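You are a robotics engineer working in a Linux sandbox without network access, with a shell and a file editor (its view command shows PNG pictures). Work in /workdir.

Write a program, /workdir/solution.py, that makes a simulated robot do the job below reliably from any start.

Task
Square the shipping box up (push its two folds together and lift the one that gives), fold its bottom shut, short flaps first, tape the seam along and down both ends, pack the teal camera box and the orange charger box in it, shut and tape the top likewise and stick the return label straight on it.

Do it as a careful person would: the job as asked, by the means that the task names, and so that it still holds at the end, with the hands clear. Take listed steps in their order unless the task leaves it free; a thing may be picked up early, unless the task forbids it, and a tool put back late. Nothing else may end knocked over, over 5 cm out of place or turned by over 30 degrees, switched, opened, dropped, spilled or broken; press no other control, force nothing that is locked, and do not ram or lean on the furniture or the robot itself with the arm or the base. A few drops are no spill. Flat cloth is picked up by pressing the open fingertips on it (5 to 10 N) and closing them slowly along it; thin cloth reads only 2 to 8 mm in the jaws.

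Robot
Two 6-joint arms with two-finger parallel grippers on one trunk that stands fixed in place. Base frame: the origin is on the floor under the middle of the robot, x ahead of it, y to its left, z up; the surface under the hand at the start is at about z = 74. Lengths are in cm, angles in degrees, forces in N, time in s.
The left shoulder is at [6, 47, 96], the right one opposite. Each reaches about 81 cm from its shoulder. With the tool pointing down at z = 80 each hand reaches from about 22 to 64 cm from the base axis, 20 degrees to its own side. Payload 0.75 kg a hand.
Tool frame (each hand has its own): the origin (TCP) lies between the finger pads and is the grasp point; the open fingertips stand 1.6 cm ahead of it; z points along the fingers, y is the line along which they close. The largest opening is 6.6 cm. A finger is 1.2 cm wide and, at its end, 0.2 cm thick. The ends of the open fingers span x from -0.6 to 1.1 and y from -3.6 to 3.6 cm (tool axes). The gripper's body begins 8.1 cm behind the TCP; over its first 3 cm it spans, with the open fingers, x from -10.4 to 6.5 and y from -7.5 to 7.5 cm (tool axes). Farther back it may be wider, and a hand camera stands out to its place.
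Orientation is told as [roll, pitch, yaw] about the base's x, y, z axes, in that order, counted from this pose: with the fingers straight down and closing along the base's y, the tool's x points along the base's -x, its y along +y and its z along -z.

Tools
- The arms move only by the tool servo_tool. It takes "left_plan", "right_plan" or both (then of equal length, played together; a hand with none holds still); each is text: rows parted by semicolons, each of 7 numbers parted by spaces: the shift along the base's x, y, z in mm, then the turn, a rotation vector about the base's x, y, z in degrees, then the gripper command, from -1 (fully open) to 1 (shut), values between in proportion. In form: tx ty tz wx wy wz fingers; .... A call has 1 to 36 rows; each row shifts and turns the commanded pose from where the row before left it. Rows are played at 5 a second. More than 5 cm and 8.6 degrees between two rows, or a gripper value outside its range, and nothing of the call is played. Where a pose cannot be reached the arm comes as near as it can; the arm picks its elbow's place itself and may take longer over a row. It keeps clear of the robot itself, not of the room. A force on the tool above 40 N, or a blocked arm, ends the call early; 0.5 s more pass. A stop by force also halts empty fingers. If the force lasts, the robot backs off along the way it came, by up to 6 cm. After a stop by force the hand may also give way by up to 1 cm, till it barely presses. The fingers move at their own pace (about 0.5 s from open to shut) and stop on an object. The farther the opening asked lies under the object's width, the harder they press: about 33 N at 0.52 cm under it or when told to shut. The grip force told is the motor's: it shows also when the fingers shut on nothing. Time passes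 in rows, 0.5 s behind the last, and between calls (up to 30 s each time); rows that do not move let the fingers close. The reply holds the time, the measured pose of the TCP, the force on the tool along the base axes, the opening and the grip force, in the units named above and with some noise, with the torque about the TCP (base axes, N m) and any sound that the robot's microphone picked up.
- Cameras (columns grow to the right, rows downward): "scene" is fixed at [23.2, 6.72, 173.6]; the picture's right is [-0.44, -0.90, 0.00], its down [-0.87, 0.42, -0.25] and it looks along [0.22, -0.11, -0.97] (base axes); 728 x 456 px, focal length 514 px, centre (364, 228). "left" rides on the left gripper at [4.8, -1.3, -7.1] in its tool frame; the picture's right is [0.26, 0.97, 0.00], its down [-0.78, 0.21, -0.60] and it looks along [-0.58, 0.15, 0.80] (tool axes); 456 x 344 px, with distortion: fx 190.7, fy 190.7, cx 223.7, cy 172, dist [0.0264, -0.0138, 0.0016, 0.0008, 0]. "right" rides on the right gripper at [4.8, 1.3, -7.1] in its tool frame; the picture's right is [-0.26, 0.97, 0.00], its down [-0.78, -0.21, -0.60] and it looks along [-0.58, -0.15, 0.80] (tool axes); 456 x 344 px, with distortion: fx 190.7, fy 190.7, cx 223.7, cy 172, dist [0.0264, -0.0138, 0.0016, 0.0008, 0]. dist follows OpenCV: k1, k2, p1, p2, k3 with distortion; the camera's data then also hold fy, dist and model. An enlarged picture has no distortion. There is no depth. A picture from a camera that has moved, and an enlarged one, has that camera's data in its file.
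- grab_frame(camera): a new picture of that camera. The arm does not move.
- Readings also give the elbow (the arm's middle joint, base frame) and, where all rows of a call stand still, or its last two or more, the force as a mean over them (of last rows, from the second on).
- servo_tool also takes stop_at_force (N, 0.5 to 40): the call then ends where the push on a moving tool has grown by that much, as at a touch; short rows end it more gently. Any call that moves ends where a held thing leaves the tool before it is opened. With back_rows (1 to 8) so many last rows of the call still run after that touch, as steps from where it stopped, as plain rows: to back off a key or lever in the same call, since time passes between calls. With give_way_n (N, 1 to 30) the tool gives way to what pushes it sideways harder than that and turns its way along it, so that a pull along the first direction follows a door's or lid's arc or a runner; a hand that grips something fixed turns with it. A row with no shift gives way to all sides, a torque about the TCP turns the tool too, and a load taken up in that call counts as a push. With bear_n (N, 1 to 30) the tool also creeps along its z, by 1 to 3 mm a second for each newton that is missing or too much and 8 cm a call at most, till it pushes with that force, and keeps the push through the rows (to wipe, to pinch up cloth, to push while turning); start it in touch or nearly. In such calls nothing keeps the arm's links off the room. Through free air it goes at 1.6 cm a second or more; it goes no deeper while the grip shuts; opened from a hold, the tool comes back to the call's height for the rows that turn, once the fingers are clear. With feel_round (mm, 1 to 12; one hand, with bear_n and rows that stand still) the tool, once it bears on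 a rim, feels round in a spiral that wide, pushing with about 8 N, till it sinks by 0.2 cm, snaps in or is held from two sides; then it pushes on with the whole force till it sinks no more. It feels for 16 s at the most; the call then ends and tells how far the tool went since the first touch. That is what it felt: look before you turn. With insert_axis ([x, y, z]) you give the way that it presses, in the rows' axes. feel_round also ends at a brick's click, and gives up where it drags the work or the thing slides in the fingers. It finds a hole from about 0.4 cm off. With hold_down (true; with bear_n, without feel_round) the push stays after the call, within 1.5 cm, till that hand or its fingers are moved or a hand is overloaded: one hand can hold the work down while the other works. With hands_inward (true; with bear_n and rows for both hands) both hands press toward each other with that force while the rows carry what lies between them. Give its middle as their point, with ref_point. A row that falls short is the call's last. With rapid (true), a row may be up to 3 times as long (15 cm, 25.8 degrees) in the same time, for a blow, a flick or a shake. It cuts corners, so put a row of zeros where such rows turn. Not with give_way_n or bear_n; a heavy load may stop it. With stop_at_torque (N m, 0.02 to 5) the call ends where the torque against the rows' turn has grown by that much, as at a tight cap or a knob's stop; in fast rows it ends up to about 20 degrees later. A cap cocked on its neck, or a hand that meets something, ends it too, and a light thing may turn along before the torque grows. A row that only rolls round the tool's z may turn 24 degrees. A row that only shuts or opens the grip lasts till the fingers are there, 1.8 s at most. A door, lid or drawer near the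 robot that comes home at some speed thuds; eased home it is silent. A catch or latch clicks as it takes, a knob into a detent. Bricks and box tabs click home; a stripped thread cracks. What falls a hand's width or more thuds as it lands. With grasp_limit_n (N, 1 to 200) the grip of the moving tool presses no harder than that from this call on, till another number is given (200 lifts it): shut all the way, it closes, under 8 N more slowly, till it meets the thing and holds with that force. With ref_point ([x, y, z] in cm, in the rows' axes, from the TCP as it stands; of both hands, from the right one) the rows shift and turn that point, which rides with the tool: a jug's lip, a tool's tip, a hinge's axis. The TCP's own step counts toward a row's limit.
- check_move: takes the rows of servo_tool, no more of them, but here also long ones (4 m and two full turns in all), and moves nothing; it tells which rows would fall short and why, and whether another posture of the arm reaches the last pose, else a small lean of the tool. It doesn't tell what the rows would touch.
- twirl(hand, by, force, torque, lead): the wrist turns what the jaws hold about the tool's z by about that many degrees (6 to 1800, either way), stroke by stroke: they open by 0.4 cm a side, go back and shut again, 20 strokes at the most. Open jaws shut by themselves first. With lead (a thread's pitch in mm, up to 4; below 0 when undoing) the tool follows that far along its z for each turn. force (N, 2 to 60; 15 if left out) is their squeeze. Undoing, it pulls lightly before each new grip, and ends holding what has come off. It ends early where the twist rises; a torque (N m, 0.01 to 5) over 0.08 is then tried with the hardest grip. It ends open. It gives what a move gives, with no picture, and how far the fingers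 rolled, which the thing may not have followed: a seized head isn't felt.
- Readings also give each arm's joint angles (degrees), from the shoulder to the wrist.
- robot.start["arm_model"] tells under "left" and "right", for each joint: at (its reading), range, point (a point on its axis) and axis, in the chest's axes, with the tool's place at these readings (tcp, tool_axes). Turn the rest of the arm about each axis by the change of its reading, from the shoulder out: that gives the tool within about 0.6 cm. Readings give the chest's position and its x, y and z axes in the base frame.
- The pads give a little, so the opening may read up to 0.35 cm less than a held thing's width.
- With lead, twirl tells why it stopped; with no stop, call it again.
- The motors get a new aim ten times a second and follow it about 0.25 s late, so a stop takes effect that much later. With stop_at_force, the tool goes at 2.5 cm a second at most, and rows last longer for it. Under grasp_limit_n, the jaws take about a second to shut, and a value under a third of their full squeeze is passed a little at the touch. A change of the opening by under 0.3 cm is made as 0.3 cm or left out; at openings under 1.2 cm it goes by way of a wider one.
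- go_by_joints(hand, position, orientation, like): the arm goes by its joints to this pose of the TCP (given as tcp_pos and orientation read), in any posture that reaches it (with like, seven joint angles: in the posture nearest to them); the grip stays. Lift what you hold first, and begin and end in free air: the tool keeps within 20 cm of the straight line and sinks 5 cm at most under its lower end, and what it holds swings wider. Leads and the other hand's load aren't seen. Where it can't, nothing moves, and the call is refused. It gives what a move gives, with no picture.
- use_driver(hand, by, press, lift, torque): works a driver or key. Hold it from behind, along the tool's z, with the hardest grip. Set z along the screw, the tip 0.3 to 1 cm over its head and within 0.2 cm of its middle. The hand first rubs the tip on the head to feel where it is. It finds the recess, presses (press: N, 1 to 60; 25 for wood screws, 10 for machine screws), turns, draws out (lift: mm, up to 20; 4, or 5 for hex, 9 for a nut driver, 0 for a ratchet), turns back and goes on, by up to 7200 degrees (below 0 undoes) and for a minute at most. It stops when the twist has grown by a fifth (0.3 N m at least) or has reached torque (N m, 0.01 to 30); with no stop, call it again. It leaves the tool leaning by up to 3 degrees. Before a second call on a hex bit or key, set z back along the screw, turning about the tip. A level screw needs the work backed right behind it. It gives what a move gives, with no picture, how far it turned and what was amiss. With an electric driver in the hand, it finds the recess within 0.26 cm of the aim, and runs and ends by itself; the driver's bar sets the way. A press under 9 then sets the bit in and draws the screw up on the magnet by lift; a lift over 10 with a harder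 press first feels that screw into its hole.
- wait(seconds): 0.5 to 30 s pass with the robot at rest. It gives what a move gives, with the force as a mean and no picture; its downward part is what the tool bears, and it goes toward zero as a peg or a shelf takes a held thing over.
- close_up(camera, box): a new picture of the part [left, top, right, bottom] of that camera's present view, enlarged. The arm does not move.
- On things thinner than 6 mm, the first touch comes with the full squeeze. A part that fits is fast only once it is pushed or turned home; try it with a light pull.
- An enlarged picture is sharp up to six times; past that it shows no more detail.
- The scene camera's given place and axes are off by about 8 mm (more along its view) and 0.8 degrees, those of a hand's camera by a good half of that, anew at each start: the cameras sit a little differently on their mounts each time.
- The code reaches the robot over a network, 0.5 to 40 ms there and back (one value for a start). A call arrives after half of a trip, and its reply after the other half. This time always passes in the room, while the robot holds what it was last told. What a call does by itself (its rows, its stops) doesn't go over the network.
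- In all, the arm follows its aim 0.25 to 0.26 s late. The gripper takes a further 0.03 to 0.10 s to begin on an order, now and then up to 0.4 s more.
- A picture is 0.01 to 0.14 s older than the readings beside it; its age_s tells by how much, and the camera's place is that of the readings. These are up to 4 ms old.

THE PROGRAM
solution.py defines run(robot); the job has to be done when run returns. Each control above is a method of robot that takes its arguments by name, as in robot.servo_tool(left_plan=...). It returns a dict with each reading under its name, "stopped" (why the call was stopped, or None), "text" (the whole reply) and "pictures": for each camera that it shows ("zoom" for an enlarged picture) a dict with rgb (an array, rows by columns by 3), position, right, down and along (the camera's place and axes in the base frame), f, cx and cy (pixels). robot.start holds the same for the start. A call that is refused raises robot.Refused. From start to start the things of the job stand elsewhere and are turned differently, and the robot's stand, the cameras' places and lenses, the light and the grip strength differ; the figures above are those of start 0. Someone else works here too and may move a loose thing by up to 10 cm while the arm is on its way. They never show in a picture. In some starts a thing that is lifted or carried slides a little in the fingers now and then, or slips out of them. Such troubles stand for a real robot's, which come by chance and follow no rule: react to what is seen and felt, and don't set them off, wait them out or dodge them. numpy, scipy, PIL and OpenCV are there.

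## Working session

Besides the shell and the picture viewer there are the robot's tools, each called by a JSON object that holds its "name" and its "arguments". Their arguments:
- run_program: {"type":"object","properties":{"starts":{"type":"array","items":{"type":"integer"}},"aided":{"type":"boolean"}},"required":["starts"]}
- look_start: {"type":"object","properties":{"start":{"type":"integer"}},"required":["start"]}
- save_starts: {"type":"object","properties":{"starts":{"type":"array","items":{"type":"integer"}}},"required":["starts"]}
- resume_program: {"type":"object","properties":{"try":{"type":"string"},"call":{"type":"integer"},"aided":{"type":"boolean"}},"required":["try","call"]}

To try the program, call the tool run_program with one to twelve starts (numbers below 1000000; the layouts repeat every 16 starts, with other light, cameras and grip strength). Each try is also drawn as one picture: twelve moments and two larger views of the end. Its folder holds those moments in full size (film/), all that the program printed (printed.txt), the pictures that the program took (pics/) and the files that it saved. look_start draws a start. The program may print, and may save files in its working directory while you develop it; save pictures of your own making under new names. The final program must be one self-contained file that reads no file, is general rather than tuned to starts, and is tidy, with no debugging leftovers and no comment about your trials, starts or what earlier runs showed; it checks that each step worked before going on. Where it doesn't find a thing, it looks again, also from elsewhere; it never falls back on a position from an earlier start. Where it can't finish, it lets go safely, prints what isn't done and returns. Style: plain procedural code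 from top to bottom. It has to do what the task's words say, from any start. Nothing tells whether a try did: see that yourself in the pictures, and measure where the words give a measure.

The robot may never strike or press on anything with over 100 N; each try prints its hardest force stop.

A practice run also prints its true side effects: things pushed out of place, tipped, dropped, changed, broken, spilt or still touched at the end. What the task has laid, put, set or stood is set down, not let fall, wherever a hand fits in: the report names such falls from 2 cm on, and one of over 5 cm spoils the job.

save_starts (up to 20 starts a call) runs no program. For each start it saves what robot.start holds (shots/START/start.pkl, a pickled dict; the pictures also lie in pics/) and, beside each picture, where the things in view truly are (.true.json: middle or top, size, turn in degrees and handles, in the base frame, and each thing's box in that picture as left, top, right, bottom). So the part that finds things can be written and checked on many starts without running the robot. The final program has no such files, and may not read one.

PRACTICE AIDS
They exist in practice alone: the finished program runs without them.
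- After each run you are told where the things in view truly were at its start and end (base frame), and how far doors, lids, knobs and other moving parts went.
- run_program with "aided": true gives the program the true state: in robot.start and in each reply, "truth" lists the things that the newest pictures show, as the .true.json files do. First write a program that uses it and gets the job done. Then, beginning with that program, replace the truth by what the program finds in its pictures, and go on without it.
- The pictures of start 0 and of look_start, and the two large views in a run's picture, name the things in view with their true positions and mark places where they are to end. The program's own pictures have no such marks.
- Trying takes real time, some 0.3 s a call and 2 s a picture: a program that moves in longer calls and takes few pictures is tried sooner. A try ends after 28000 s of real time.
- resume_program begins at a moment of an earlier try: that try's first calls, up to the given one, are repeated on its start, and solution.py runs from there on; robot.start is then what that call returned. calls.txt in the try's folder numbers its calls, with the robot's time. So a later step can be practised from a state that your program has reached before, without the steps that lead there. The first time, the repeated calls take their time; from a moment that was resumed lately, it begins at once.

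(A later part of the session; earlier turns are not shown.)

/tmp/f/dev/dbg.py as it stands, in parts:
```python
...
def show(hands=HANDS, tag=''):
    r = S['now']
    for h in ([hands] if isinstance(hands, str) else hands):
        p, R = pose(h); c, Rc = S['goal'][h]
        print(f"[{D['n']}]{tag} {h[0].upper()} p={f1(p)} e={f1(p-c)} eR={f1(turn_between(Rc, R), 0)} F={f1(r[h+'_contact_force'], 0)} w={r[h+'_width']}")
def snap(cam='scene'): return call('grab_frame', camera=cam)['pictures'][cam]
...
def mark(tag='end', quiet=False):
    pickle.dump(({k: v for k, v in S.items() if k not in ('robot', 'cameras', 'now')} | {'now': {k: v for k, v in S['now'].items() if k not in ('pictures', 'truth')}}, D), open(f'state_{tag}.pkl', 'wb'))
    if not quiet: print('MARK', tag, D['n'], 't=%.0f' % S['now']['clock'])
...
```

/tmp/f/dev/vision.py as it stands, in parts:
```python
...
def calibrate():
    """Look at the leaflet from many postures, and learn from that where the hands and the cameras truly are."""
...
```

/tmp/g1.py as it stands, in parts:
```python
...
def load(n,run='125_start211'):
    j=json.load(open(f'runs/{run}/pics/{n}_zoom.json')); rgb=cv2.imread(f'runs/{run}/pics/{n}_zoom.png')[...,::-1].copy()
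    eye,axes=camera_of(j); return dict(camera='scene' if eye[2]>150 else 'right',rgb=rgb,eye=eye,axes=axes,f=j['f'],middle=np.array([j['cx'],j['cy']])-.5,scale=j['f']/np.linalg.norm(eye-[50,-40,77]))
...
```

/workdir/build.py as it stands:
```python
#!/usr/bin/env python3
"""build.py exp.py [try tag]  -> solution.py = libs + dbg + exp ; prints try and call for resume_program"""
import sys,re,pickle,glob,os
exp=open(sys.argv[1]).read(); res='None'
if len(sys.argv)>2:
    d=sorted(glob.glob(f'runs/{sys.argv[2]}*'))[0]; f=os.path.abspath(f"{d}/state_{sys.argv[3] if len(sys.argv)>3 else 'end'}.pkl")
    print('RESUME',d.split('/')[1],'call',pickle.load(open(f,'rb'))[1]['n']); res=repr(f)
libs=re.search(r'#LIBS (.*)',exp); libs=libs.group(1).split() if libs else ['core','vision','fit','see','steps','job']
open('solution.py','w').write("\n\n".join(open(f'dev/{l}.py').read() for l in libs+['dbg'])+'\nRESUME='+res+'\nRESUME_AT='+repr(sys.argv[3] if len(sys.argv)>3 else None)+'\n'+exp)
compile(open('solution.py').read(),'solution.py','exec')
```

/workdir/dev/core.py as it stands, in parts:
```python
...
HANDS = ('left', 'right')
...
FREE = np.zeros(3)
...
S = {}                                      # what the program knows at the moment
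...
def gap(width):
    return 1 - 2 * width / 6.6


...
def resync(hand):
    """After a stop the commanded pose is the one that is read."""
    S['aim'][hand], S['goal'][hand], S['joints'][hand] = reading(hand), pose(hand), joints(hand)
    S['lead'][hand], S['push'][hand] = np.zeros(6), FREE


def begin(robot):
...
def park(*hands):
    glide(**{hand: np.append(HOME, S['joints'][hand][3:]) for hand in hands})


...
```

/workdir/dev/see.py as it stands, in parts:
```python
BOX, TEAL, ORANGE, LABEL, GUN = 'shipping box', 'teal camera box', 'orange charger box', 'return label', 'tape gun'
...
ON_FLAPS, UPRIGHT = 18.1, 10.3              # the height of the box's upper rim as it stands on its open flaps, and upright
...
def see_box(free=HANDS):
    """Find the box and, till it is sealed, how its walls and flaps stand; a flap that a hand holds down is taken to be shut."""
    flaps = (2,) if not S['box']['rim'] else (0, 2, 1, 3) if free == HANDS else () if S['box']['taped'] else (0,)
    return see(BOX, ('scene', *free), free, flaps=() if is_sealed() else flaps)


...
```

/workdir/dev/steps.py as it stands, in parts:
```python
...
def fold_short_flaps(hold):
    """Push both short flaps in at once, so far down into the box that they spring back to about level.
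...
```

```bash
cd /workdir && sed -n '1,420p' solution.py
```

```text
"""Square a flat shipping box up, shut and tape its bottom, pack two small boxes in it, shut and tape its top, and label it.

The arms are soft and their readings are off, so the program first calibrates them and the cameras on the leaflet at the
back of the table. It finds the things by fitting their edges to the pictures, and looks again after each step.

Lengths are in cm, angles in degrees and forces in N, in the base frame. A thing's frame is its place c on the table, its
level axis u and the level axis v to the right of that. On the standing box, u runs along the seam toward the robot.
"""
import math

import cv2
import numpy as np
from scipy import optimize
from scipy.spatial.transform import Rotation

HANDS = ('left', 'right')
SIDE = {'left': 1, 'right': -1}
X, Y, Z = np.eye(3)
DOWN = np.diag([-1., 1., -1.])
FREE = np.zeros(3)
EMPTY = (0., FREE, FREE)                    # a hand's load: its weight, its middle and the point that it pushes with
OPEN, SHUT = -1., 1.
TIP = 1.6                                   # fingertips ahead of the TCP
BULK = np.array([(-10.4, 0, -8.1), (-10.4, 0, -11.1), (6.5, 0, -8.1), (0, 7.5, -11.1), (0, -7.5, -11.1), (0, 0, -20)])
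FINGERS = np.array([(x * (.7 + .2 * back), y * (3.6 + .4 * back), TIP - back) for x in (1, -1) for y in (1, -1) for back in range(10)])
OUTLINE = np.vstack([FINGERS, BULK, [(x, side * y, z) for x, y in ((-10.4, 2.5), (-6, 2.5), (-2, 7.5), (2, 7.5))
                                     for side in (1, -1) for z in (-8.1, -11.1)]])
UPPER, FORE, WRIST, CRANK = 30.585, 30., 20., 11.23
LOWEST = np.array([-175, -104, 2, -175, -105, -175.])
HIGHEST = np.array([175, 70, 178, 175, 126, 175.])
HOME = np.array([15., -19., 102.])                   # shoulder and elbow angles of an arm held high at its side
INWARD = np.array([48., -24., 100.])                 # and of one held high toward the middle
FRICTION = np.array([.2, .48, .48, .2, .24, .2])     # degrees that a moving joint trails its aim
SAG = np.array([0, .02, .012, .02, .02, 0])          # degrees per cm of lever under gravity
GIVE = np.array([.5, .27, .21, .7, .45, 5.]) / 100     # degrees that a joint yields per N cm
S = {}                                      # what the program knows at the moment


class Amiss(Exception):
    """A step has not done what it should."""


# ---------------------------------------------------------------- geometry

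def expect(good, trouble):
    if not good:
        raise Amiss(trouble)


def sin(a):
    return np.sin(np.radians(a))


def cos(a):
    return np.cos(np.radians(a))


def unit(v):
    return np.array(v, float) / np.linalg.norm(v)


def wrap(a, period=360.):
    return (a + period / 2) % period - period / 2


def heading(a):
    return np.array([cos(a), sin(a), 0.])


def bearing(v):
    return math.degrees(math.atan2(v[1], v[0]))


def turn(axis, degrees):
    x, y, z = unit(axis)
    k = np.array([[0, -z, y], [z, 0, -x], [-y, x, 0]])
    return np.eye(3) + sin(degrees) * k + (1 - cos(degrees)) * k @ k


def turn_between(a, b):
    return Rotation.from_matrix(b @ a.T).as_rotvec(degrees=True)


def between(a, b, part):
    return a[0] + (b[0] - a[0]) * part, Rotation.from_rotvec(turn_between(a[1], b[1]) * part, degrees=True).as_matrix() @ a[1]


def tool(z, x=None, y=None):
    """Tool axes with the fingers along z, and the tool's x or y as near as can be to the one given."""
    z = unit(z)
    if x is None:
        x = np.cross(y, z)
    x = unit(x - z * (np.array(x) @ z))
    return np.column_stack([x, np.cross(z, x), z])


def at_tip(point, axes):
    return np.array(point, float) - TIP * axes[:, 2]


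def gap(width):
    return 1 - 2 * width / 6.6


# ---------------------------------------------------------------- the arms' model

def chain(hand, q):
    """Joint points, joint axes, TCP and tool axes at these joint angles."""
    s = SIDE[hand]
    shoulder = S['shoulder'][hand]
    m = turn(Z, -s * q[0])
    axes = [-s * Z, m[:, 1], m[:, 1]]
    elbow = shoulder + UPPER * m @ [sin(q[1] + CRANK), 0, cos(q[1] + CRANK)]
    m = m @ turn(Y, q[1] + q[2])
    axes.append(-s * m[:, 2])
    wrist = elbow + FORE * m[:, 2]
    m = m @ turn(Z, -s * q[3])
    axes.append(m[:, 1])
    m = m @ turn(Y, q[4])
    axes.append(-s * m[:, 2])
    m = m @ turn(Z, -s * q[5])
    return np.array([shoulder, shoulder, elbow, wrist, wrist, wrist]), np.array(axes), wrist + WRIST * m[:, 2], m


def solve(hand, pos, axes, near=None):
    """Joint angles for a pose: the posture nearest to near, else both postures; None where it is out of reach."""
    s = SIDE[hand]
    d = pos - WRIST * axes[:, 2] - S['shoulder'][hand]
    reach = np.linalg.norm(d)
    if not 5 < reach < UPPER + FORE - .1:
        return None
    slope = math.degrees(math.acos(d[2] / reach))
    q1 = slope - CRANK - math.degrees(math.acos((UPPER ** 2 + reach ** 2 - FORE ** 2) / (2 * UPPER * reach)))
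    q2 = slope - q1 + math.degrees(math.acos((FORE ** 2 + reach ** 2 - UPPER ** 2) / (2 * FORE * reach)))
    m = (turn(Z, bearing(d)) @ turn(Y, q1 + q2)).T @ axes
    q3, q4, q5 = -s * bearing(m[:, 2]), math.degrees(math.acos(np.clip(m[2, 2], -1, 1))), -s * bearing([-m[2, 0], m[2, 1]])
    both = np.array([[-s * bearing(d), q1, q2, q3, q4, q5], [-s * bearing(d), q1, q2, wrap(q3 + 180), -q4, wrap(q5 + 180)]])
    if near is None:
        return both
    both = near + wrap(both - near)
    return both[np.abs(both - near).sum(1).argmin()]


def slack(q):
    """How many degrees the joints stay from their ends."""
    return -99. if q is None else min((q - LOWEST).min(), (HIGHEST - q).min(), q[2] - 27)


def trace(hand, poses, q):
    """The least slack of the joints, and of the hand to the robot's own base, on the way through these poses from posture q."""
    least = slack(q)
    for a, b in zip(poses, poses[1:]):
        count = 1 + int(max(np.linalg.norm(b[0] - a[0]) / 3, np.linalg.norm(turn_between(a[1], b[1])) / 8))
        for k in range(count):
            pos, axes = between(a, b, (k + 1) / count)
            q, last = solve(hand, pos, axes, q), q
            if q is None:
                return -99.
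            if pos[0] < 40 and pos[2] < 92:
                pos, axes = chain(hand, q - S['offset'][hand])[2:]
            x, _, z = (pos + BULK @ axes.T).T
            off_base = np.max([x - 18, z - 87.5, (x + .65 * z - 72.6) / 1.2], axis=0).min()
            least = min(least, slack(q), 45 - np.abs(q - last).max(), 6 * off_base)
    return least


def posture(hand, poses):
    """The posture at the first of these poses from which the arm gets through them best, and its slack."""
    both = solve(hand, *poses[0][:2])
    if both is None:
        return None, -99.
    slacks = [trace(hand, poses, q) for q in both]
    best = np.argmax([min(least, 12) - .01 * np.abs(q - S['joints'][hand]).sum() for q, least in zip(both, slacks)])
    return both[best], slacks[best]


def leaning(hand, tip, axes, spare=3):
    """These tool axes, leant toward the shoulder as far as it takes to bring the fingertips to tip."""
    about = np.cross(tip - S['shoulder'][hand], Z)
    for angle in range(0, 70, 2):
        leant = turn(about, angle) @ axes
        if posture(hand, [(at_tip(tip, leant), leant)])[1] > spare:
            return leant
    return axes


# ---------------------------------------------------------------- the readings

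def call(name, **arguments):
    try:
        reply = getattr(S['robot'], name)(**arguments)
    except S['robot'].Refused as refusal:
        raise Amiss(refusal) from None
    if 'left_tcp_pos' in reply:
        S['now'] = reply
        S['heard'] += str(reply.get('heard') or '')
    return reply


def reading(hand, reply=None):
    """The TCP and the tool axes as they are read."""
    reply = reply or S['now']
    return (np.array(reply[hand + '_tcp_pos'], float),
            Rotation.from_euler('xyz', reply[hand + '_orientation'], degrees=True).as_matrix() @ DOWN)


def joints(hand):
    return np.delete(np.array(S['now'][hand + '_joint angles'], float), 2) + S['offset'][hand]


def pose(hand):
    """The TCP and the tool axes, put right by what is known of the joints' zero points."""
    q = joints(hand)
    (pos, axes), true, read = reading(hand), chain(hand, q)[2:], chain(hand, q - S['offset'][hand])[2:]
    return pos + true[0] - read[0], true[1] @ read[1].T @ axes


def force(hand):
    return np.array(S['now'][hand + '_contact_force'], float)


def opening(hand):
    return S['now'][hand + '_width']


def resync(hand):
    """After a stop the commanded pose is the one that is read."""
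    S['aim'][hand], S['goal'][hand], S['joints'][hand] = reading(hand), pose(hand), joints(hand)
    S['lead'][hand], S['push'][hand] = np.zeros(6), FREE


def begin(robot):
    start = robot.start
    S.update(robot=robot, now=start, heard='', held={}, aim={}, goal={}, joints={}, lead={}, push={}, grip=dict.fromkeys(HANDS, OPEN))
    S['first'] = {name: value for name, value in start.items() if name.startswith(HANDS)}
    S['shoulder'] = {hand: np.array(start['chest position']) + start['arm_model'][hand]['point'][1] for hand in HANDS}
    S['offset'] = dict.fromkeys(HANDS, np.zeros(6))
    S['load'] = dict.fromkeys(HANDS, EMPTY)
    S['cameras'] = start['pictures']
    S['mount'] = dict.fromkeys(S['cameras'], np.zeros(6))
    for hand in HANDS:
        resync(hand)


# ---------------------------------------------------------------- moving the soft arms

def aim_for(hand, pos, axes, push):
    """The command that brings a soft arm to this pose and makes it push there with this force."""
    last = S['joints'][hand]
    q = solve(hand, pos, axes, last)
    if q is None:
        return pos, axes
    points, joint_axes, tcp, m = chain(hand, q)
    weight, middle, nose = S['load'][hand]
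    own, load, levers = (np.cross(joint_axes, tcp + m @ at - points) for at in (FREE, middle, nose))
    change = q - last + .3 * GIVE * (levers @ (push - S['push'][hand]))
    S['joints'][hand], S['push'][hand] = q, push
    S['lead'][hand] = np.clip(S['lead'][hand] + 3 * change, -FRICTION, FRICTION)
    return chain(hand, q - S['offset'][hand] + S['lead'][hand] + SAG * own[:, 2] + GIVE * (levers @ push + weight * load[:, 2]))[2:]


def row_to(hand, pos, axes, grip, push):
    aim = aim_for(hand, pos, axes, push)
    shift, twist = aim[0] - S['aim'][hand][0], turn_between(S['aim'][hand][1], aim[1])
    part = min(1., 4.95 / max(np.linalg.norm(shift), 1e-9), 8.5 / max(np.linalg.norm(twist), 1e-9))
    S['aim'][hand] = (S['aim'][hand][0] + part * shift,
                      Rotation.from_rotvec(part * twist, degrees=True).as_matrix() @ S['aim'][hand][1])
    S['goal'][hand], S['grip'][hand] = (pos, axes), grip
    return ' '.join('%.3f' % v for v in (*(10 * part * shift), *(part * twist), grip))


def move(step=3.5, twist=7., left=None, right=None, **options):
    """Take one hand or both through lists of (TCP, axes, grip, push); what is None or left out stays as it is."""
    ways = {hand: way for hand, way in zip(HANDS, (left, right)) if way}
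    last = {hand: (*S['goal'][hand], S['grip'][hand], S['push'][hand]) for hand in ways}
    rows = []
    for i in range(max(len(way) for way in ways.values())):
        ends, count = {}, 1
        for hand, way in ways.items():
            given = (*way[min(i, len(way) - 1)], None, None, None)
            ends[hand] = [old if new is None else new for old, new in zip(last[hand], given)]
            count = max(count, np.linalg.norm(ends[hand][0] - last[hand][0]) / step,
                        np.linalg.norm(turn_between(last[hand][1], ends[hand][1])) / twist,
                        np.linalg.norm(ends[hand][3] - last[hand][3]) / 4)
        count = math.ceil(count - 1e-6)
        for k in range(1, count + 1):
            rows.append({hand: (*between(last[hand], end, k / count), end[2], last[hand][3] + (end[3] - last[hand][3]) * k / count)
                         for hand, end in ends.items()})
        last = ends
    for first in range(0, len(rows), 36):
        reply = call('servo_tool', **{hand + '_plan': ';'.join(row_to(hand, *row[hand]) for row in rows[first:first + 36])
                                      for hand in ways}, **options)
        if reply['stopped'] or 'out of reach' in reply['text']:
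            for hand in ways:
                resync(hand)
            if reply['stopped']:
                raise Amiss(reply['stopped'])
            break


def go(hand, pos=None, axes=None, grip=None, push=None, **options):
    move(**{hand: [(pos, axes, grip, push)]}, **options)


def shift(hand, by, **options):
    go(hand, S['goal'][hand][0] + by, **options)


def creep(hand, pos, way):
    """Take a short step to pos, allowing along this way for what the hand has been off its last goal."""
    go(hand, pos + way * np.clip(.8 * (S['goal'][hand][0] - pose(hand)[0]) @ way, -.3, .3), step=.4)


def touch(hand, way=-Z, reach=4., step=.25):
    """Feel along this way in short steps till the hand is held up; gives the TCP there."""
    behind, borne = [], []
    for _ in range(int(reach / step)):
        shift(hand, step * way)
        behind.append((S['goal'][hand][0] - pose(hand)[0]) @ way)
        borne.append(-force(hand) @ way)
        hard = borne[-1] > 20 or len(borne) > 2 and borne[-1] > max(borne[-2] + 8, 13)
        if hard or behind[-1] - min(behind) > .25 and borne[-1] > max(min(borne) + 4, 10):
            shift(hand, -way * behind[-1])
            return S['goal'][hand][0]
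    raise Amiss('the hand met nothing')


def set_grip(hand, grip, rows=3, **options):
    move(**{hand: [(None, None, grip)] * rows}, **options)


def pinch(hand, least, most, what):
    """Shut the fingers, and see that they hold something between so thin and so thick."""
    if S['grip'][hand] != SHUT:
        set_grip(hand, SHUT, 5)
    expect(least < opening(hand) < most, 'the fingers missed ' + what)


def trim(*hands):
    """Let the hands come to rest in free air, and take what they are off their goals for a drift of the commanded pose."""
    call('wait', seconds=.5)
    for hand in hands:
        (pos, axes), goal, aim = pose(hand), S['goal'][hand], S['aim'][hand]
        S['aim'][hand] = aim[0] + pos - goal[0], axes @ goal[1].T @ aim[1]


# ---------------------------------------------------------------- changing postures

def glide(**targets):
    """Take the arms to these joint angles, each joint turning evenly."""
    count = max(math.ceil(np.abs(q - S['joints'][hand]).max() / 12) for hand, q in targets.items())
    ways = {hand: [chain(hand, S['joints'][hand] + (q - S['joints'][hand]) * (k + 1) / count)[2:] for k in range(count)]
            for hand, q in targets.items() if np.abs(q - S['joints'][hand]).max() > 1}
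    if ways:
        move(**ways, step=4.5, twist=8)


def by_joints(hand, q):
    """Send the arm to these joint angles; tells whether it went."""
    like = q - S['offset'][hand]
    pos, axes = chain(hand, like)[2:]
    try:
        call('go_by_joints', hand=hand, position=pos.tolist(), like=np.insert(like, 2, 0).tolist(),
             orientation=Rotation.from_matrix(axes @ DOWN).as_euler('xyz', degrees=True).tolist())
    except Amiss:
        return False
    resync(hand)
    S['aim'][hand] = pos, axes
    return True


def swing(hand, q):
    """At the high place, turn the wrist to these angles; a flip is made by the joints, with the wrist nearly straight."""
    twist, bend, roll = S['joints'][hand][3:]
    if bend * q[4] < 0 or abs(twist - q[3]) > 100:
        zero = S['offset'][hand][4]
        glide(**{hand: np.append(HOME, (twist, zero + math.copysign(15, bend), roll))})
        any(by_joints(hand, np.append(HOME, (q[3], zero + math.copysign(bent, q[4]), q[5]))) for bent in (12, 6, 20))
    glide(**{hand: np.append(HOME, q[3:])})


def parked(hand):
    return np.abs(S['joints'][hand][:3] - HOME).max() < 2


def park(*hands):
    glide(**{hand: np.append(HOME, S['joints'][hand][3:]) for hand in hands})


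def ready(**ways):
    """By way of the high place at their sides, bring hands to the first of these poses, in the posture that suits the rest."""
    postures = {hand: posture(hand, way)[0] for hand, way in ways.items()}
    expect(all(q is not None for q in postures.values()), 'the work is out of reach')
    park(*ways)
    for hand, q in postures.items():
        swing(hand, q)
    glide(**postures)
    trim(*ways)


def let_go(*hands):
    """Set down what is held, draw the hands back and up from the work, and park them.

    What a hand has set down or lost is from then on expected under that hand."""
    hands, ways = hands or HANDS, {}
    for hand in hands:
        if hand in S['held']:
            if opening(hand) > 1:
                go(hand, push=FREE)
                touch(hand, reach=30, step=.7)
            name, S['load'][hand] = S['held'].pop(hand), EMPTY
            S['at'][name] = np.append(pose(hand)[0][:2], S['table']), S['at'][name][1]
            S['found'].discard(name)
        if not parked(hand):
            (pos, axes), width = pose(hand), opening(hand)
            back = pos - 5 * axes[:, 2] + Z
            ways[hand] = [(pos, axes, gap(min(width + 1.5, 6.6)) if width > .1 else None, FREE)] * 3 + [(back,), (back + 7 * Z,)]
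    if ways:
        move(**ways, step=1.5)
    park(*hands)
```

```bash
cd /workdir && cat dev/dbg.py; sed -n '1101,1135p' solution.py
```

```text
# ---- development helpers
import json, pickle, os, builtins, time, sys, re, traceback
np.set_printoptions(precision=2, suppress=True, linewidth=200)
D = {'n': 0}
_m = re.search(r'start(\d+)', os.getcwd()); START = int(_m.group(1)) if _m else 0
def print(*a, **k):
    with open('log.txt', 'a') as f: builtins.print(*a, file=f, **k)
def f1(v, n=1): return ' '.join(f'{x:.{n}f}' for x in v)
def where():
    skip = ('call', 'move', 'go', 'shift', 'set_grip', 'g', '<lambda>', '<listcomp>', '<genexpr>', 'where', 'attempt', 'run', 'exp', 'job', '<module>', 'glide')
    fr = [f for f in traceback.extract_stack() if f.filename == where.__code__.co_filename and f.name not in skip]
    return '/'.join(f.name for f in fr[1:4] or fr) + (':%d' % fr[min(len(fr)-1, 1)].lineno if fr else '')
_call = call
def call(name, **kw):
    try: r = _call(name, **kw)
    except Amiss as e:
        D['n'] += 1; print(f"[{D['n']}] REFUSED", name, str(e)[:100], where()); raise
    D['n'] += 1; D['heard'] = D.get('heard', '')+str(r.get('heard') or '')
    if 'truth' in r: D['truth'] = {t['name']: t for t in r['truth']}; D.setdefault('all', {}).update(D['truth'])
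    if 'left_tcp_pos' in r:
        with open('data.jsonl', 'a') as f:
            f.write(json.dumps({'n': D['n'], 'name': name, 'by': where(), 'kw': {k: v for k, v in kw.items() if 'plan' not in k}, 'push': {h: np.array(S['push'][h]).tolist() for h in HANDS},
                                'pose': {h: pose(h)[0].tolist() for h in HANDS},
                                'goal': {h: [np.array(S['goal'][h][0]).tolist(), S['goal'][h][1].tolist()] for h in HANDS}, 'r': {k: v for k, v in r.items() if k not in ('pictures',)}})+'\n')
        for l in r['text'].split('\n'):
            if l and not l.startswith(('left_', 'right_', 'left joints', 'right joints', 'chest', 'clock', 'stops so', 'heard: rip')): print(f"[{D['n']}] >>", l[:150], '@', where())
    if name == 'grab_frame': cv2.imwrite(f"p{D['n']:04d}_{kw['camera'][0]}.png", r['pictures'][kw['camera']]['rgb'][..., ::-1])
    return r
_look = look
def look(camera, point, radius):
    shot = _look(camera, point, radius)
    if shot:
        nm = f"p{D['n']:04d}_z{camera[0]}"; cv2.imwrite(nm+'.png', shot['rgb'][..., ::-1]); D['shots'] = D.get('shots', [])[-5:]+[nm]
        pickle.dump(({k: v for k, v in shot.items() if k != 'rgb'}, dict(truth=D.get('truth'), all=D.get('all'), tag=where(), point=point, S={k: S.get(k) for k in ('shoulder', 'offset', 'at', 'box', 'size', 'table', 'found', 'foot')})), open(nm+'.pkl', 'wb'))
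        shot['name'] = nm
    return shot
def true_box():
    T = D.get('truth') or {}; s = ''
    if BOX in T:
        t = T[BOX]; s += f"c={f1(t['centre'])} yaw={t['yaw']:.0f} tilt={t['tilt']}"
    ab = {'left': 'L', 'right': 'R', 'front': 'F', 'back': 'K', 'wall': 'w', 'top': 't', 'bottom': 'b', 'flap': ''}
    return s+' '+' '.join(sorted((''.join(ab[w] for w in n.split()[2:])[::-1]+f"={t['now']:.0f}") for n, t in T.items() if 'now' in t and abs(t['now']) >= .5))
def true_of(name):
    if name == BOX: return true_box()
    t = (D.get('truth') or {}).get({GUN: 'red tape gun'}.get(name, name))
    return t and f"{f1(t['centre'])} yaw={t['yaw']} tilt={t['tilt']}"
_locate = locate
def locate(*a, **k):
    r = D['located'] = _locate(*a, **k); return r
_find = find
def find(name, shots, *a, **k):
    ok = _find(name, shots, *a, **k); c, yaw, clear, seen = D['located']
    if ok: c, yaw = S['at'][name]; clear, seen = (x[0] for x in match(shots, shape_of(name), c, yaw, 2)[:2])
    b = S['box']
    print(f"[{D['n']}] {'saw' if ok else 'MISS'} {name.split()[0]} {''.join(s['camera'][0] for s in shots)} {f1(c[:2])} {yaw:.0f} q={clear:.2f}/{seen:.2f}", f"w{b['wall']:.0f} f{f1(b['flaps'], 0)}" if name == BOX else '', '| T', true_of(name))
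    return ok
_still = still_there
def still_there(name, *cameras):
    c = S['at'][name][0]; D['located'] = None
    try: _still(name, *cameras)
    finally:
        if D['located']:
            h, _, clear, seen = D['located']
            if clear < ENOUGH[name]+.03 or np.linalg.norm(h-c) > .5: print(f"[{D['n']}] still {name.split()[0]} d={f1((h-c)[:2])} q={clear:.2f}/{seen:.2f}")
def show(hands=HANDS, tag=''):
    r = S['now']
    for h in ([hands] if isinstance(hands, str) else hands):
        p, R = pose(h); c, Rc = S['goal'][h]
        print(f"[{D['n']}]{tag} {h[0].upper()} p={f1(p)} e={f1(p-c)} eR={f1(turn_between(Rc, R), 0)} F={f1(r[h+'_contact_force'], 0)} w={r[h+'_width']}")
def snap(cam='scene'): return call('grab_frame', camera=cam)['pictures'][cam]
def tr(tag=''): print(f"[{D['n']}] T{tag}", true_box())
def mark(tag='end', quiet=False):
    pickle.dump(({k: v for k, v in S.items() if k not in ('robot', 'cameras', 'now')} | {'now': {k: v for k, v in S['now'].items() if k not in ('pictures', 'truth')}}, D), open(f'state_{tag}.pkl', 'wb'))
    if not quiet: print('MARK', tag, D['n'], 't=%.0f' % S['now']['clock'])
def marked(name):
    f = globals()[name]
    def g(*a, **k):
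        D['count'] = D.get('count', {}); D['count'][name] = D['count'].get(name, 0)+1
        mark(f"{name}{D['count'][name]}", True); return f(*a, **k)
    globals()[name] = g
for _n in ('drag_flat bend_back_flap crack_walls push_folds stand_up carry crease_short_flaps fold_short_flaps shut_bottom shut_top push_long_flap hold_seam take_gun tape_seam return_gun '
           'turn_over spread_long_flaps pack set_aside take_label stick_label tape').split(): marked(_n)
_tape_seam = tape_seam
def tape_seam(aside):
    D['heard'] = ''; ok = _tape_seam(aside); print(f"[{D['n']}] tape", ok, D['heard'].replace('rip', 'r').replace('snap', 'S').replace(', ', ''), 'grip %.0f' % S['now']['right_grasp_force']); return ok
_room = room_for
def room_for(*a, **k):
    r = _room(*a, **k); print('  room', f1(r[0][:2]), round(r[1])); return r
def init(robot):
    if RESUME:
        s, d = pickle.load(open(RESUME, 'rb')); S.update(s); D.update(d); S['robot'] = robot; S['cameras'] = pickle.load(open(D['cameras'], 'rb')); S['box'] = {'taped': False, 'passes': 0, **S['box']} if 'box' in S else None
    else:
        begin(robot); D['cameras'] = os.path.abspath('cameras.pkl'); pickle.dump(S['cameras'], open('cameras.pkl', 'wb')); D['truth'] = {t['name']: t for t in robot.start.get('truth', [])}
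def job(first='survey', last='put_label', retry=4):
    names = [s.__name__ for s, _ in JOB]
    for step, _ in JOB[names.index(first):names.index(last)+1]:
        mark(step.__name__)
        if not retry: step()
        elif not attempt(step, retry): print('GAVE UP', step.__name__); break
        if step is survey: print('table %.2f near %.1f left %.1f foot %.1f' % (S['table'], S['near'], S['far left'], S['foot'](-10)))
    mark('end'); attempt(let_go)
def run(robot):
    t = time.time()
    try: init(robot); exp(robot)
    except Exception:
        print('\n'.join(l.strip()[:150] for l in traceback.format_exc().split('\n')[-11:] if l.strip() and '^' not in l and '~' not in l)); mark('crash')
    print('real', round(time.time()-t))
    _call('close_up', camera='scene', box=[0, 0, 24, 15])
def shown(name):
    f = globals()[name]
    def g(*a, **k):
        r = f(*a, **k); print(f"[{D['n']}] {name}", r, D.get('located') and 'q=%.2f' % D['located'][2]); return r
    globals()[name] = g
shown('span_inside'); shown('label_waits'); shown('label_on_box')
def survey():
    """Learn the cameras' and the arms' errors, and find the table, the flat box, the small boxes and the label."""
    earlier = calibrate()
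    plane = np.linalg.lstsq(S['leaflet'] * [0, 1, 1] + X, S['leaflet'][:, 0], rcond=None)[0]
    S.update(table=74., found=set(), strayed=(FREE, 0.), home=None, foot=np.poly1d([plane[1], plane[0] + 74 * plane[2]]))
    S['box'], S['gun side'] = dict(rim=None, wall=3.2, flaps=FLAT, taped=False, passes=0), 1
    left, middle = np.array([46, 18, 74.]), np.array([45, -11, 74.])
    S['at'] = {BOX: (middle, 90), LABEL: (left + 12 * X, 0), TEAL: (left - 5 * X, 0), ORANGE: (left - 7 * X, 0),
               GUN: (np.array([47, -51, 74.]), 10)}
    peer('left', left)
    peer('right', middle)
    call('wait', seconds=.5)
    shots = list(filter(None, [look('scene', left, 27), look('left', left, 29), look('scene', middle, 27), look('right', middle, 29)]))
    for name, reach, turns in ((BOX, 18, 35), (LABEL, 20, 40), (TEAL, 24, 90), (ORANGE, 24, 90)):
        if not find(name, shots, reach, turns):
            see(name, CAMERAS, HANDS, reach, turns)
    S['near'], S['far left'] = -table_edge(shots, np.array([40, 0, 74.]), -X), table_edge(shots, left + 6 * X, Y)
    nudges = (grid(.45, .15)[:, None] + np.arange(-1.3, 1.31, .1)[:, None] * Z).reshape(-1, 3)
    fits = dict.fromkeys(S['found'], 0.)
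    for shot in map(dict, shots + earlier):
        for name in fits:
            fits[name] += match([shot], shape_of(name), *S['at'][name], 2, nudges)[2]
    best = {name: nudges[fit.argmax()] for name, fit in fits.items()}
    S['table'] += np.median([nudge[2] for nudge in best.values()])
    for name, (c, yaw) in S['at'].items():
        S['at'][name] = np.append((c + best.get(name, 0))[:2], S['table']), yaw


TAKE, GRASP = turn(Y, 97), turn(Y, 94)      # the tool's axes in those of the tape gun: as it lies, as it hangs
HOLD = np.array([.8, -1.7, -6.5])           # the TCP in the gun's axes
NOSE = GRASP.T @ ([0, -5, 14] - HOLD)       # the gun's roller in the tool's axes
ROLLER = np.array([[x, -5 + 1.3 * sin(k), 14 + 1.3 * cos(k)] for x in (2.9, -2.5) for k in range(0, 360, 30)])
CARD = (.1, .6)                             # what a pinched flap reads in the jaws
```

{"name": "save_starts", "arguments": {"starts": [226]}}

```text
shots/226: start.pkl, pics/000_scene.true.json, pics/000_right.true.json, pics/000_left.true.json
```

```bash
cd /workdir && cat > dev/r226.py <<'E'
def init(robot):
    if RESUME:
        s, d = pickle.load(open(RESUME, 'rb')); S.update(s); D.update(d); S['robot'] = robot; S['cameras'] = pickle.load(open('/workdir/shots/226/start.pkl', 'rb'))['pictures']; return
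    class Fake: start = pickle.load(open('/workdir/shots/226/start.pkl', 'rb'))
    begin(Fake); S['robot'] = robot; S['now'] = robot.start; D['n'] = 661
    for h in HANDS: resync(h)
def exp(robot):
    park(*HANDS)
    calibrate()
    plane = np.linalg.lstsq(S['leaflet'] * [0, 1, 1] + X, S['leaflet'][:, 0], rcond=None)[0]
    S.update(table=74., found={BOX, LABEL, GUN}, strayed=(FREE, 0.), home=None, foot=np.poly1d([plane[1], plane[0] + 74 * plane[2]]), near=24.)
    S['box'], S['gun side'] = dict(rim=UPRIGHT, wall=90, flaps=(-30, 0, -30, 0), taped=False, passes=0), 1
    S['at'] = {BOX: (np.array([43, -11, 74.]), 174), LABEL: (np.array([52, 15, 74.]), -24), GUN: (np.array([47, -51, 74.]), 10)}
    see_box(); mark('ready')
    global move
    _move = move
    def move(**k):
        if k.get('step') == .7:
            for i in range(len(k['left'])):
                _move(**{**k, 'left': k['left'][i:i+1], 'right': k['right'][i:i+1]}); show(); tr()
        else: _move(**k); show(); tr()
    fold_short_flaps(True); snap(); tr()
E
python3 build.py dev/r226.py
```

```text
(no output)
```

{"name": "resume_program", "arguments": {"try": "128_start226", "call": 661, "aided": true}}

```text
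start 226: the program ran to its end; ended at 1349 s after 64 calls; force stops 0; side effects: parcel right top is still touched; picture: runs/130_start226/film.png
truly, at the start (base frame, cm): shipping box middle [46.9, -13.6, 74.2], turned -74.0 degrees; teal camera box middle [41.2, 13.5, 76.1], turned 98.0 degrees; shipping box inside top [42.6, -14.8, 82.3], turned -74.0 degrees; orange charger box middle [32.4, 10.2, 75.7], turned 99.0 degrees; return label middle [51.9, 14.9, 81.5], turned -114.0 degrees; shipping box left bottom flap middle [37.7, -13.1, 74.8], turned to 0.0 degrees (shut 90.0, open 0.0); shipping box front bottom flap middle [38.1, -16.1, 74.2], turned to 0.0 degrees (shut 90.0, open 0.0); shipping box left wall middle [46.1, -10.7, 74.8], turned to 2.0 degrees (shut 90.0, open 0.0); shipping box back bottom flap middle [42.5, -31.5, 75.1], turned to 0.0 degrees (shut 90.0, open 0.0); shipping box back wall middle [51.3, -28.9, 75.1], turned to 178.0 degrees (shut 90.0, open 0.0); shipping box left top flap middle [54.5, -8.2, 74.8], turned to 0.0 degrees (shut 90.0, open 0.0); shipping box front top flap middle [55.7, -11.0, 74.2], turned to 0.0 degrees (shut 90.0, open 0.0); label feeder middle [54.2, 13.9, 77.7], turned -114.0 degrees; shipping box back top flap middle [60.1, -26.4, 75.1], turned to 0.0 degrees (shut 90.0, open 0.0)
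truly, at the end (base frame, cm): shipping box middle [42.1, -18.5, 79.2], turned 175.0 degrees; teal camera box middle [37.4, -11.3, 76.8], turned 86.0 degrees; shipping box inside top [42.9, -10.4, 74.8], turned 175.0 degrees; orange charger box middle [44.1, -11.2, 76.3], turned 85.0 degrees; return label middle [51.9, 14.9, 81.5], turned -114.0 degrees; shipping box right top flap middle [35.4, -9.6, 82.1], turned to 116.0 degrees (shut 90.0, open 0.0); shipping box right wall middle [31.7, -9.3, 79.2], turned to 89.6 degrees (shut 90.0, open 0.0); shipping box right bottom flap middle [35.8, -9.6, 74.5], turned to 89.7 degrees (shut 90.0, open 0.0); shipping box back wall middle [43.6, -2.2, 79.2], turned to 90.4 degrees (shut 90.0, open 0.0); shipping box back top flap middle [43.7, -0.4, 88.0], turned to -25.8 degrees (shut 90.0, open 0.0); shipping box back bottom flap middle [43.2, -6.2, 74.2], turned to 90.0 degrees (shut 90.0, open 0.0); shipping box left top flap middle [49.9, -11.0, 83.7], turned to 93.0 degrees (shut 90.0, open 0.0); shipping box front bottom flap middle [42.5, -14.5, 74.2], turned to 90.0 degrees (shut 90.0, open 0.0); shipping box front top flap middle [41.9, -20.3, 87.9], turned to -26.5 degrees (shut 90.0, open 0.0); shipping box left bottom flap middle [49.9, -11.0, 74.5], turned to 89.7 degrees (shut 90.0, open 0.0); shipping box left wall middle [54.0, -11.4, 79.2], turned to 89.6 degrees (shut 90.0, open 0.0)
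truly, parts that move: shipping box left bottom flap turns from 90 (shut) to 0 (open) degrees: 0 at the start, -2.9 to 141.1 on the way, 89.7 at the end; shipping box front bottom flap turns from 90 (shut) to 0 (open) degrees: 0 at the start, -2.9 to 90.3 on the way, 90 at the end; shipping box left wall turns from 90 (shut) to 0 (open) degrees: 2 at the start, 2 to 132.5 on the way, 89.6 at the end; shipping box back bottom flap turns from 90 (shut) to 0 (open) degrees: 0 at the start, -155.7 to 90.3 on the way, 90 at the end; shipping box back wall turns from 90 (shut) to 0 (open) degrees: 178 at the start, 47.5 to 178 on the way, 90.4 at the end; shipping box left top flap turns from 90 (shut) to 0 (open) degrees: 0 at the start, -0.2 to 152.8 on the way, 93 at the end; shipping box front top flap turns from 90 (shut) to 0 (open) degrees: 0 at the start, -33.3 to 9 on the way, -26.5 at the end; shipping box back top flap turns from 90 (shut) to 0 (open) degrees: 0 at the start, -33.6 to 5.7 on the way, -25.8 at the end
```

```bash
cd /workdir; cat runs/130_start226/log.txt | cut -c1-170; ls runs/130_start226 | head -50 | tr '\n' ' '
```

```text
[696] saw shipping slr 43.8 -11.3 174 q=0.33/0.95 w90 f-27 -3 -27 0 | T c=42.4 -18.9 79.2 yaw=174 tilt=90 bF=90 bR=90 tF=-27 tK=-26 tR=1 wK=90 wL=90 wR=90
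MARK ready 696 t=1283
[697] L p=48.2 31.6 128.2 e=-0.4 -0.0 0.6 eR=0 -1 -0 F=-3 -1 -1 w=6.6
[697] R p=34.2 -31.0 113.1 e=-0.1 0.1 0.5 eR=0 -0 1 F=1 -0 1 w=6.58
[697] T c=42.4 -18.9 79.2 yaw=174 tilt=90 bF=90 bR=90 tF=-27 tK=-26 tR=1 wK=90 wL=90 wR=90
[699] L p=39.6 47.9 113.9 e=-0.0 0.1 0.3 eR=-0 -0 -0 F=-2 0 -5 w=6.6
[699] R p=34.2 -31.0 113.1 e=-0.1 0.2 0.5 eR=0 -0 1 F=0 0 0 w=6.58
[699] T c=42.4 -18.9 79.2 yaw=174 tilt=90 bF=90 bR=90 tF=-27 tK=-26 tR=1 wK=90 wL=90 wR=90
[700] L p=39.6 47.9 113.9 e=-0.1 0.1 0.3 eR=-0 -0 -0 F=-0 0 -3 w=6.6
[700] R p=37.7 -27.8 116.4 e=-0.1 0.2 0.6 eR=0 -1 0 F=4 -0 2 w=6.58
[700] T c=42.4 -18.9 79.2 yaw=174 tilt=90 bF=90 tF=-27 tK=-26 tR=1 wL=90 wR=90
[701] L p=27.2 -6.6 95.8 e=-0.4 -0.2 0.4 eR=0 0 -0 F=-4 17 -3 w=6.6
[701] R p=59.2 -11.0 95.4 e=-0.4 0.4 0.5 eR=1 -0 1 F=-19 -9 -3 w=6.58
[701] T c=42.4 -18.9 79.2 yaw=174 tilt=90 bK=90 bL=90 bR=90 tF=-27 tK=-26 tR=1 wK=90 wL=90 wR=90
[704] L p=31.1 -6.3 92.4 e=0.6 0.4 -0.0 eR=0 -0 1 F=-6 17 -2 w=0.0
[704] R p=56.9 -11.0 92.5 e=0.1 -0.1 0.5 eR=-0 -0 0 F=-18 -8 -3 w=0.0
[704] T c=42.4 -18.9 79.2 yaw=174 tilt=90 bF=90 bK=90 bL=90 bR=90 tF=-27 tK=-26 tR=1 wK=90 wL=90 wR=90
[705] L p=31.9 -6.5 92.4 e=0.3 0.3 0.1 eR=-0 -0 0 F=-7 19 -2 w=0.0
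[705] R p=55.9 -11.0 91.3 e=-0.0 -0.2 -0.7 eR=-1 1 0 F=23 12 -0 w=0.0
[705] T c=42.4 -18.9 79.2 yaw=174 tilt=90 bF=90 bK=90 bL=90 bR=90 tF=-27 tK=-26 tL=4 tR=6 wK=90 wL=90 wR=90
[706] L p=33.0 -6.7 92.1 e=0.3 0.2 0.0 eR=-0 -0 -0 F=-9 17 1 w=0.0
[706] R p=55.0 -10.9 91.7 e=0.1 -0.3 -0.1 eR=-0 0 0 F=-18 -11 -2 w=0.0
[706] T c=42.4 -18.9 79.2 yaw=174 tilt=90 bF=90 bK=90 bL=90 bR=90 tF=-27 tK=-26 tL=12 tR=15 wK=90 wL=90 wR=90
[707] L p=34.0 -7.0 91.4 e=0.2 0.1 -0.3 eR=-0 -0 0 F=-10 18 2 w=0.0
[707] R p=54.5 -11.3 90.3 e=0.7 -0.9 -1.1 eR=-1 1 -1 F=28 10 2 w=0.0
[707] T c=42.4 -18.9 79.2 yaw=174 tilt=90 bF=90 bK=90 bL=90 bR=90 tF=-27 tK=-26 tL=20 tR=24 wK=90 wL=90 wR=90
[708] L p=35.1 -7.1 90.7 e=0.4 0.0 -0.3 eR=-0 -0 0 F=-9 18 1 w=0.0
[708] R p=53.6 -11.2 89.7 e=0.6 -0.9 -1.0 eR=-0 1 -1 F=25 10 2 w=0.0
[708] T c=42.4 -18.9 79.2 yaw=174 tilt=90 bF=90 bK=90 bL=90 bR=90 tF=-26 tK=-26 tL=31 tR=35 wK=90 wL=90 wR=90
[709] L p=35.8 -7.1 90.1 e=0.4 0.1 -0.2 eR=-0 -0 0 F=-1 -7 6 w=0.0
[709] R p=52.8 -11.1 89.1 e=0.5 -1.0 -0.9 eR=-1 1 -1 F=19 9 1 w=0.0
[709] T c=42.4 -18.9 79.2 yaw=174 tilt=90 bF=90 bK=90 bL=90 bR=90 tF=-26 tK=-26 tL=43 tR=42 wK=90 wL=90 wR=90
[710] L p=36.4 -7.0 88.9 e=0.5 0.3 -0.5 eR=0 -0 0 F=-5 10 4 w=0.0
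[710] R p=52.2 -11.0 88.9 e=0.5 -0.9 -0.6 eR=-1 1 -1 F=5 -0 0 w=0.0
[710] T c=41.9 -18.7 79.2 yaw=173 tilt=90 bF=90 bK=90 bL=90 bR=90 tF=-26 tK=-26 tL=47 tR=55 wK=90 wL=90 wR=90
[711] L p=36.8 -7.0 88.2 e=0.5 0.3 -0.3 eR=0 -0 0 F=-0 -1 6 w=0.0
[711] R p=51.6 -10.9 88.2 e=0.6 -1.0 -0.6 eR=-1 1 -1 F=-6 -5 4 w=0.0
[711] T c=41.9 -18.7 79.2 yaw=173 tilt=90 bF=90 bK=90 bL=90 bR=90 tF=-26 tK=-26 tL=58 tR=62 wK=90 wL=90 wR=90
[712] L p=37.2 -7.0 87.3 e=0.6 0.3 -0.2 eR=-0 -0 1 F=1 -4 8 w=0.0
[712] R p=51.3 -10.8 87.7 e=0.8 -1.0 -0.3 eR=-0 0 -1 F=-13 -12 4 w=0.0
[712] T c=41.9 -18.7 79.2 yaw=173 tilt=90 bF=90 bK=90 bL=90 bR=90 tF=-26 tK=-26 tL=64 tR=71 wK=90 wL=90 wR=90
[713] L p=37.3 -7.0 86.6 e=0.7 0.3 -0.0 eR=-0 -1 0 F=2 -5 7 w=0.0
[713] R p=51.0 -10.7 86.9 e=0.8 -1.0 -0.2 eR=-0 0 -1 F=-14 -13 3 w=0.0
[713] T c=41.9 -18.7 79.2 yaw=173 tilt=90 bF=90 bK=90 bL=90 bR=90 tF=-26 tK=-26 tL=74 tR=78 wK=90 wL=90 wR=90
[714] L p=37.3 -6.9 85.7 e=0.8 0.4 -0.1 eR=-0 -0 0 F=4 -6 5 w=0.0
[714] R p=50.8 -10.6 86.1 e=0.8 -1.0 -0.0 eR=-1 0 -1 F=-16 -14 3 w=0.0
[714] T c=41.9 -18.7 79.2 yaw=173 tilt=90 bF=90 bK=90 bL=90 bR=90 tF=-26 tK=-26 tL=84 tR=87 wK=90 wL=90 wR=90
[715] L p=36.5 -7.0 84.7 e=0.3 0.3 -0.3 eR=-0 -0 0 F=2 -5 6 w=0.0
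[715] R p=50.8 -10.3 85.2 e=0.8 -0.7 -0.0 eR=-0 0 -1 F=-19 -14 4 w=0.0
[715] T c=42.0 -18.6 79.2 yaw=174 tilt=90 bF=90 bK=90 bL=90 bR=90 tF=-26 tK=-26 tL=99 tR=98 wK=90 wL=90 wR=90
[716] L p=36.5 -7.0 84.1 e=0.4 0.3 -0.1 eR=-0 -0 0 F=1 -3 8 w=0.0
[716] R p=50.9 -10.2 84.6 e=0.8 -0.7 0.3 eR=0 0 -1 F=-15 -13 4 w=0.0
[716] T c=42.0 -18.6 79.2 yaw=174 tilt=90 bF=90 bK=90 bL=90 bR=90 tF=-26 tK=-26 tL=108 tR=103 wK=90 wL=90 wR=90
[717] L p=36.4 -6.9 83.4 e=0.5 0.3 -0.1 eR=-0 -0 0 F=2 -4 6 w=0.0
[717] R p=50.8 -10.1 82.9 e=0.5 -0.6 -0.4 eR=-0 0 -1 F=20 15 3 w=0.0
[717] T c=42.0 -18.6 79.2 yaw=174 tilt=90 bF=90 bK=90 bL=90 bR=90 tF=-26 tK=-26 tL=128 tR=111 wK=90 wL=90 wR=90
[718] L p=36.3 -6.9 83.0 e=0.6 0.4 -0.2 eR=-0 -0 1 F=1 3 7 w=0.0
[718] R p=50.7 -9.5 82.4 e=-0.1 -0.0 -0.1 eR=-0 0 0 F=-20 -15 2 w=0.0
[718] T c=42.1 -18.5 79.2 yaw=174 tilt=90 bF=90 bK=90 bL=90 bR=90 tF=-26 tK=-26 tL=131 tR=116 wK=90 wL=90 wR=90
[719] L p=36.3 -6.9 83.0 e=0.6 0.4 -0.2 eR=-0 -0 1 F=1 2 7 w=0.0
[719] R p=51.3 -9.4 81.9 e=-0.0 0.2 0.2 eR=-0 0 0 F=10 8 3 w=0.0
[719] T c=42.1 -18.5 79.2 yaw=174 tilt=90 bF=90 bK=90 bL=90 bR=90 tF=-26 tK=-26 tL=140 tR=116 wK=90 wL=90 wR=90
[720] L p=36.3 -6.9 83.0 e=0.6 0.4 -0.2 eR=-0 -0 1 F=-1 3 6 w=0.0
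[720] R p=51.9 -9.4 81.3 e=-0.0 0.2 0.2 eR=-0 0 0 F=3 3 5 w=0.0
[720] T c=42.1 -18.5 79.2 yaw=174 tilt=90 bF=90 bK=90 bL=90 bR=90 tF=-26 tK=-26 tL=151 tR=116 wK=90 wL=90 wR=90
[722] L p=36.3 -6.9 83.0 e=0.6 0.3 -0.2 eR=-0 -1 1 F=1 2 7 w=0.0
[722] R p=51.9 -10.3 95.7 e=0.2 -0.2 -1.2 eR=-1 1 -0 F=18 10 1 w=0.0
[722] T c=42.1 -18.5 79.2 yaw=175 tilt=90 bF=90 bK=90 bL=90 bR=90 tF=-26 tK=-26 tL=93 tR=116 wK=90 wL=90 wR=90
[723] L p=36.3 -6.9 83.0 e=0.6 0.3 -0.3 eR=-0 -0 0 F=1 -5 19 w=0.0
[723] R p=52.0 -10.2 96.0 e=0.3 -0.2 -0.9 eR=-1 1 -0 F=22 14 4 w=0.0
[723] T c=42.1 -18.5 79.2 yaw=175 tilt=90 bF=90 bK=90 bL=90 bR=90 tF=-26 tK=-26 tL=93 tR=116 wK=90 wL=90 wR=90
[724] T c=42.1 -18.5 79.2 yaw=175 tilt=90 bF=90 bK=90 bL=90 bR=90 tF=-26 tK=-26 tL=93 tR=116 wK=90 wL=90 wR=90
real 145
calls.txt data.jsonl film film.png log.txt p0662_zs.pkl p0662_zs.png p0666_zl.pkl p0666_zl.png p0667_zr.pkl p0667_zr.png p0670_zl.pkl p0670_zl.png p0671_zr.pkl p0671_zr.png p0674_zl.pkl p0674_zl.png p0675_zr.pkl p0675_zr.png p0678_zl.pkl p0678_zl.png p0679_zr.pkl p0679_zr.png p0682_zl.pkl p0682_zl.png p0683_zr.pkl p0683_zr.png p0686_zl.pkl p0686_zl.png p0687_zr.pkl p0687_zr.png p0694_zs.pkl p0694_zs.png p0695_zl.pkl p0695_zl.png p0696_zr.pkl p0696_zr.png p0703_zs.pkl p0703_zs.png p0724_s.png pics printed.txt solution.py state_fold_short_flaps1.pkl state_ready.pkl 
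```

```bash
cd /workdir && cp dev/steps.py dev/steps_h.py && cat > dev/r226b.py <<'E'
def init(robot):
    s, d = pickle.load(open('/workdir/runs/130_start226/state_ready.pkl', 'rb')); S.update(s); S['robot'] = robot; D['n'] = 661
    S['cameras'] = pickle.load(open('/workdir/shots/226/start.pkl', 'rb'))['pictures']; S['now'] = robot.start
    for h in HANDS: resync(h); S['grip'][h] = gap(4.5)
def exp(robot):
    global move, on_short_flap
    _move, _on = move, on_short_flap
    def on_short_flap(hand, c, *a, **k): return _on(hand, c + ERR[hand] * Z, *a, **k)
    def move(**k):
        _move(**k)
        if k.get('step', 3) < 2: show(); tr()
    fold_short_flaps(True)
E
(cat dev/r226b.py; echo "ERR = dict(left=.3, right=-1.)") > dev/x.py; python3 build.py dev/x.py
```

```text
(no output)
```

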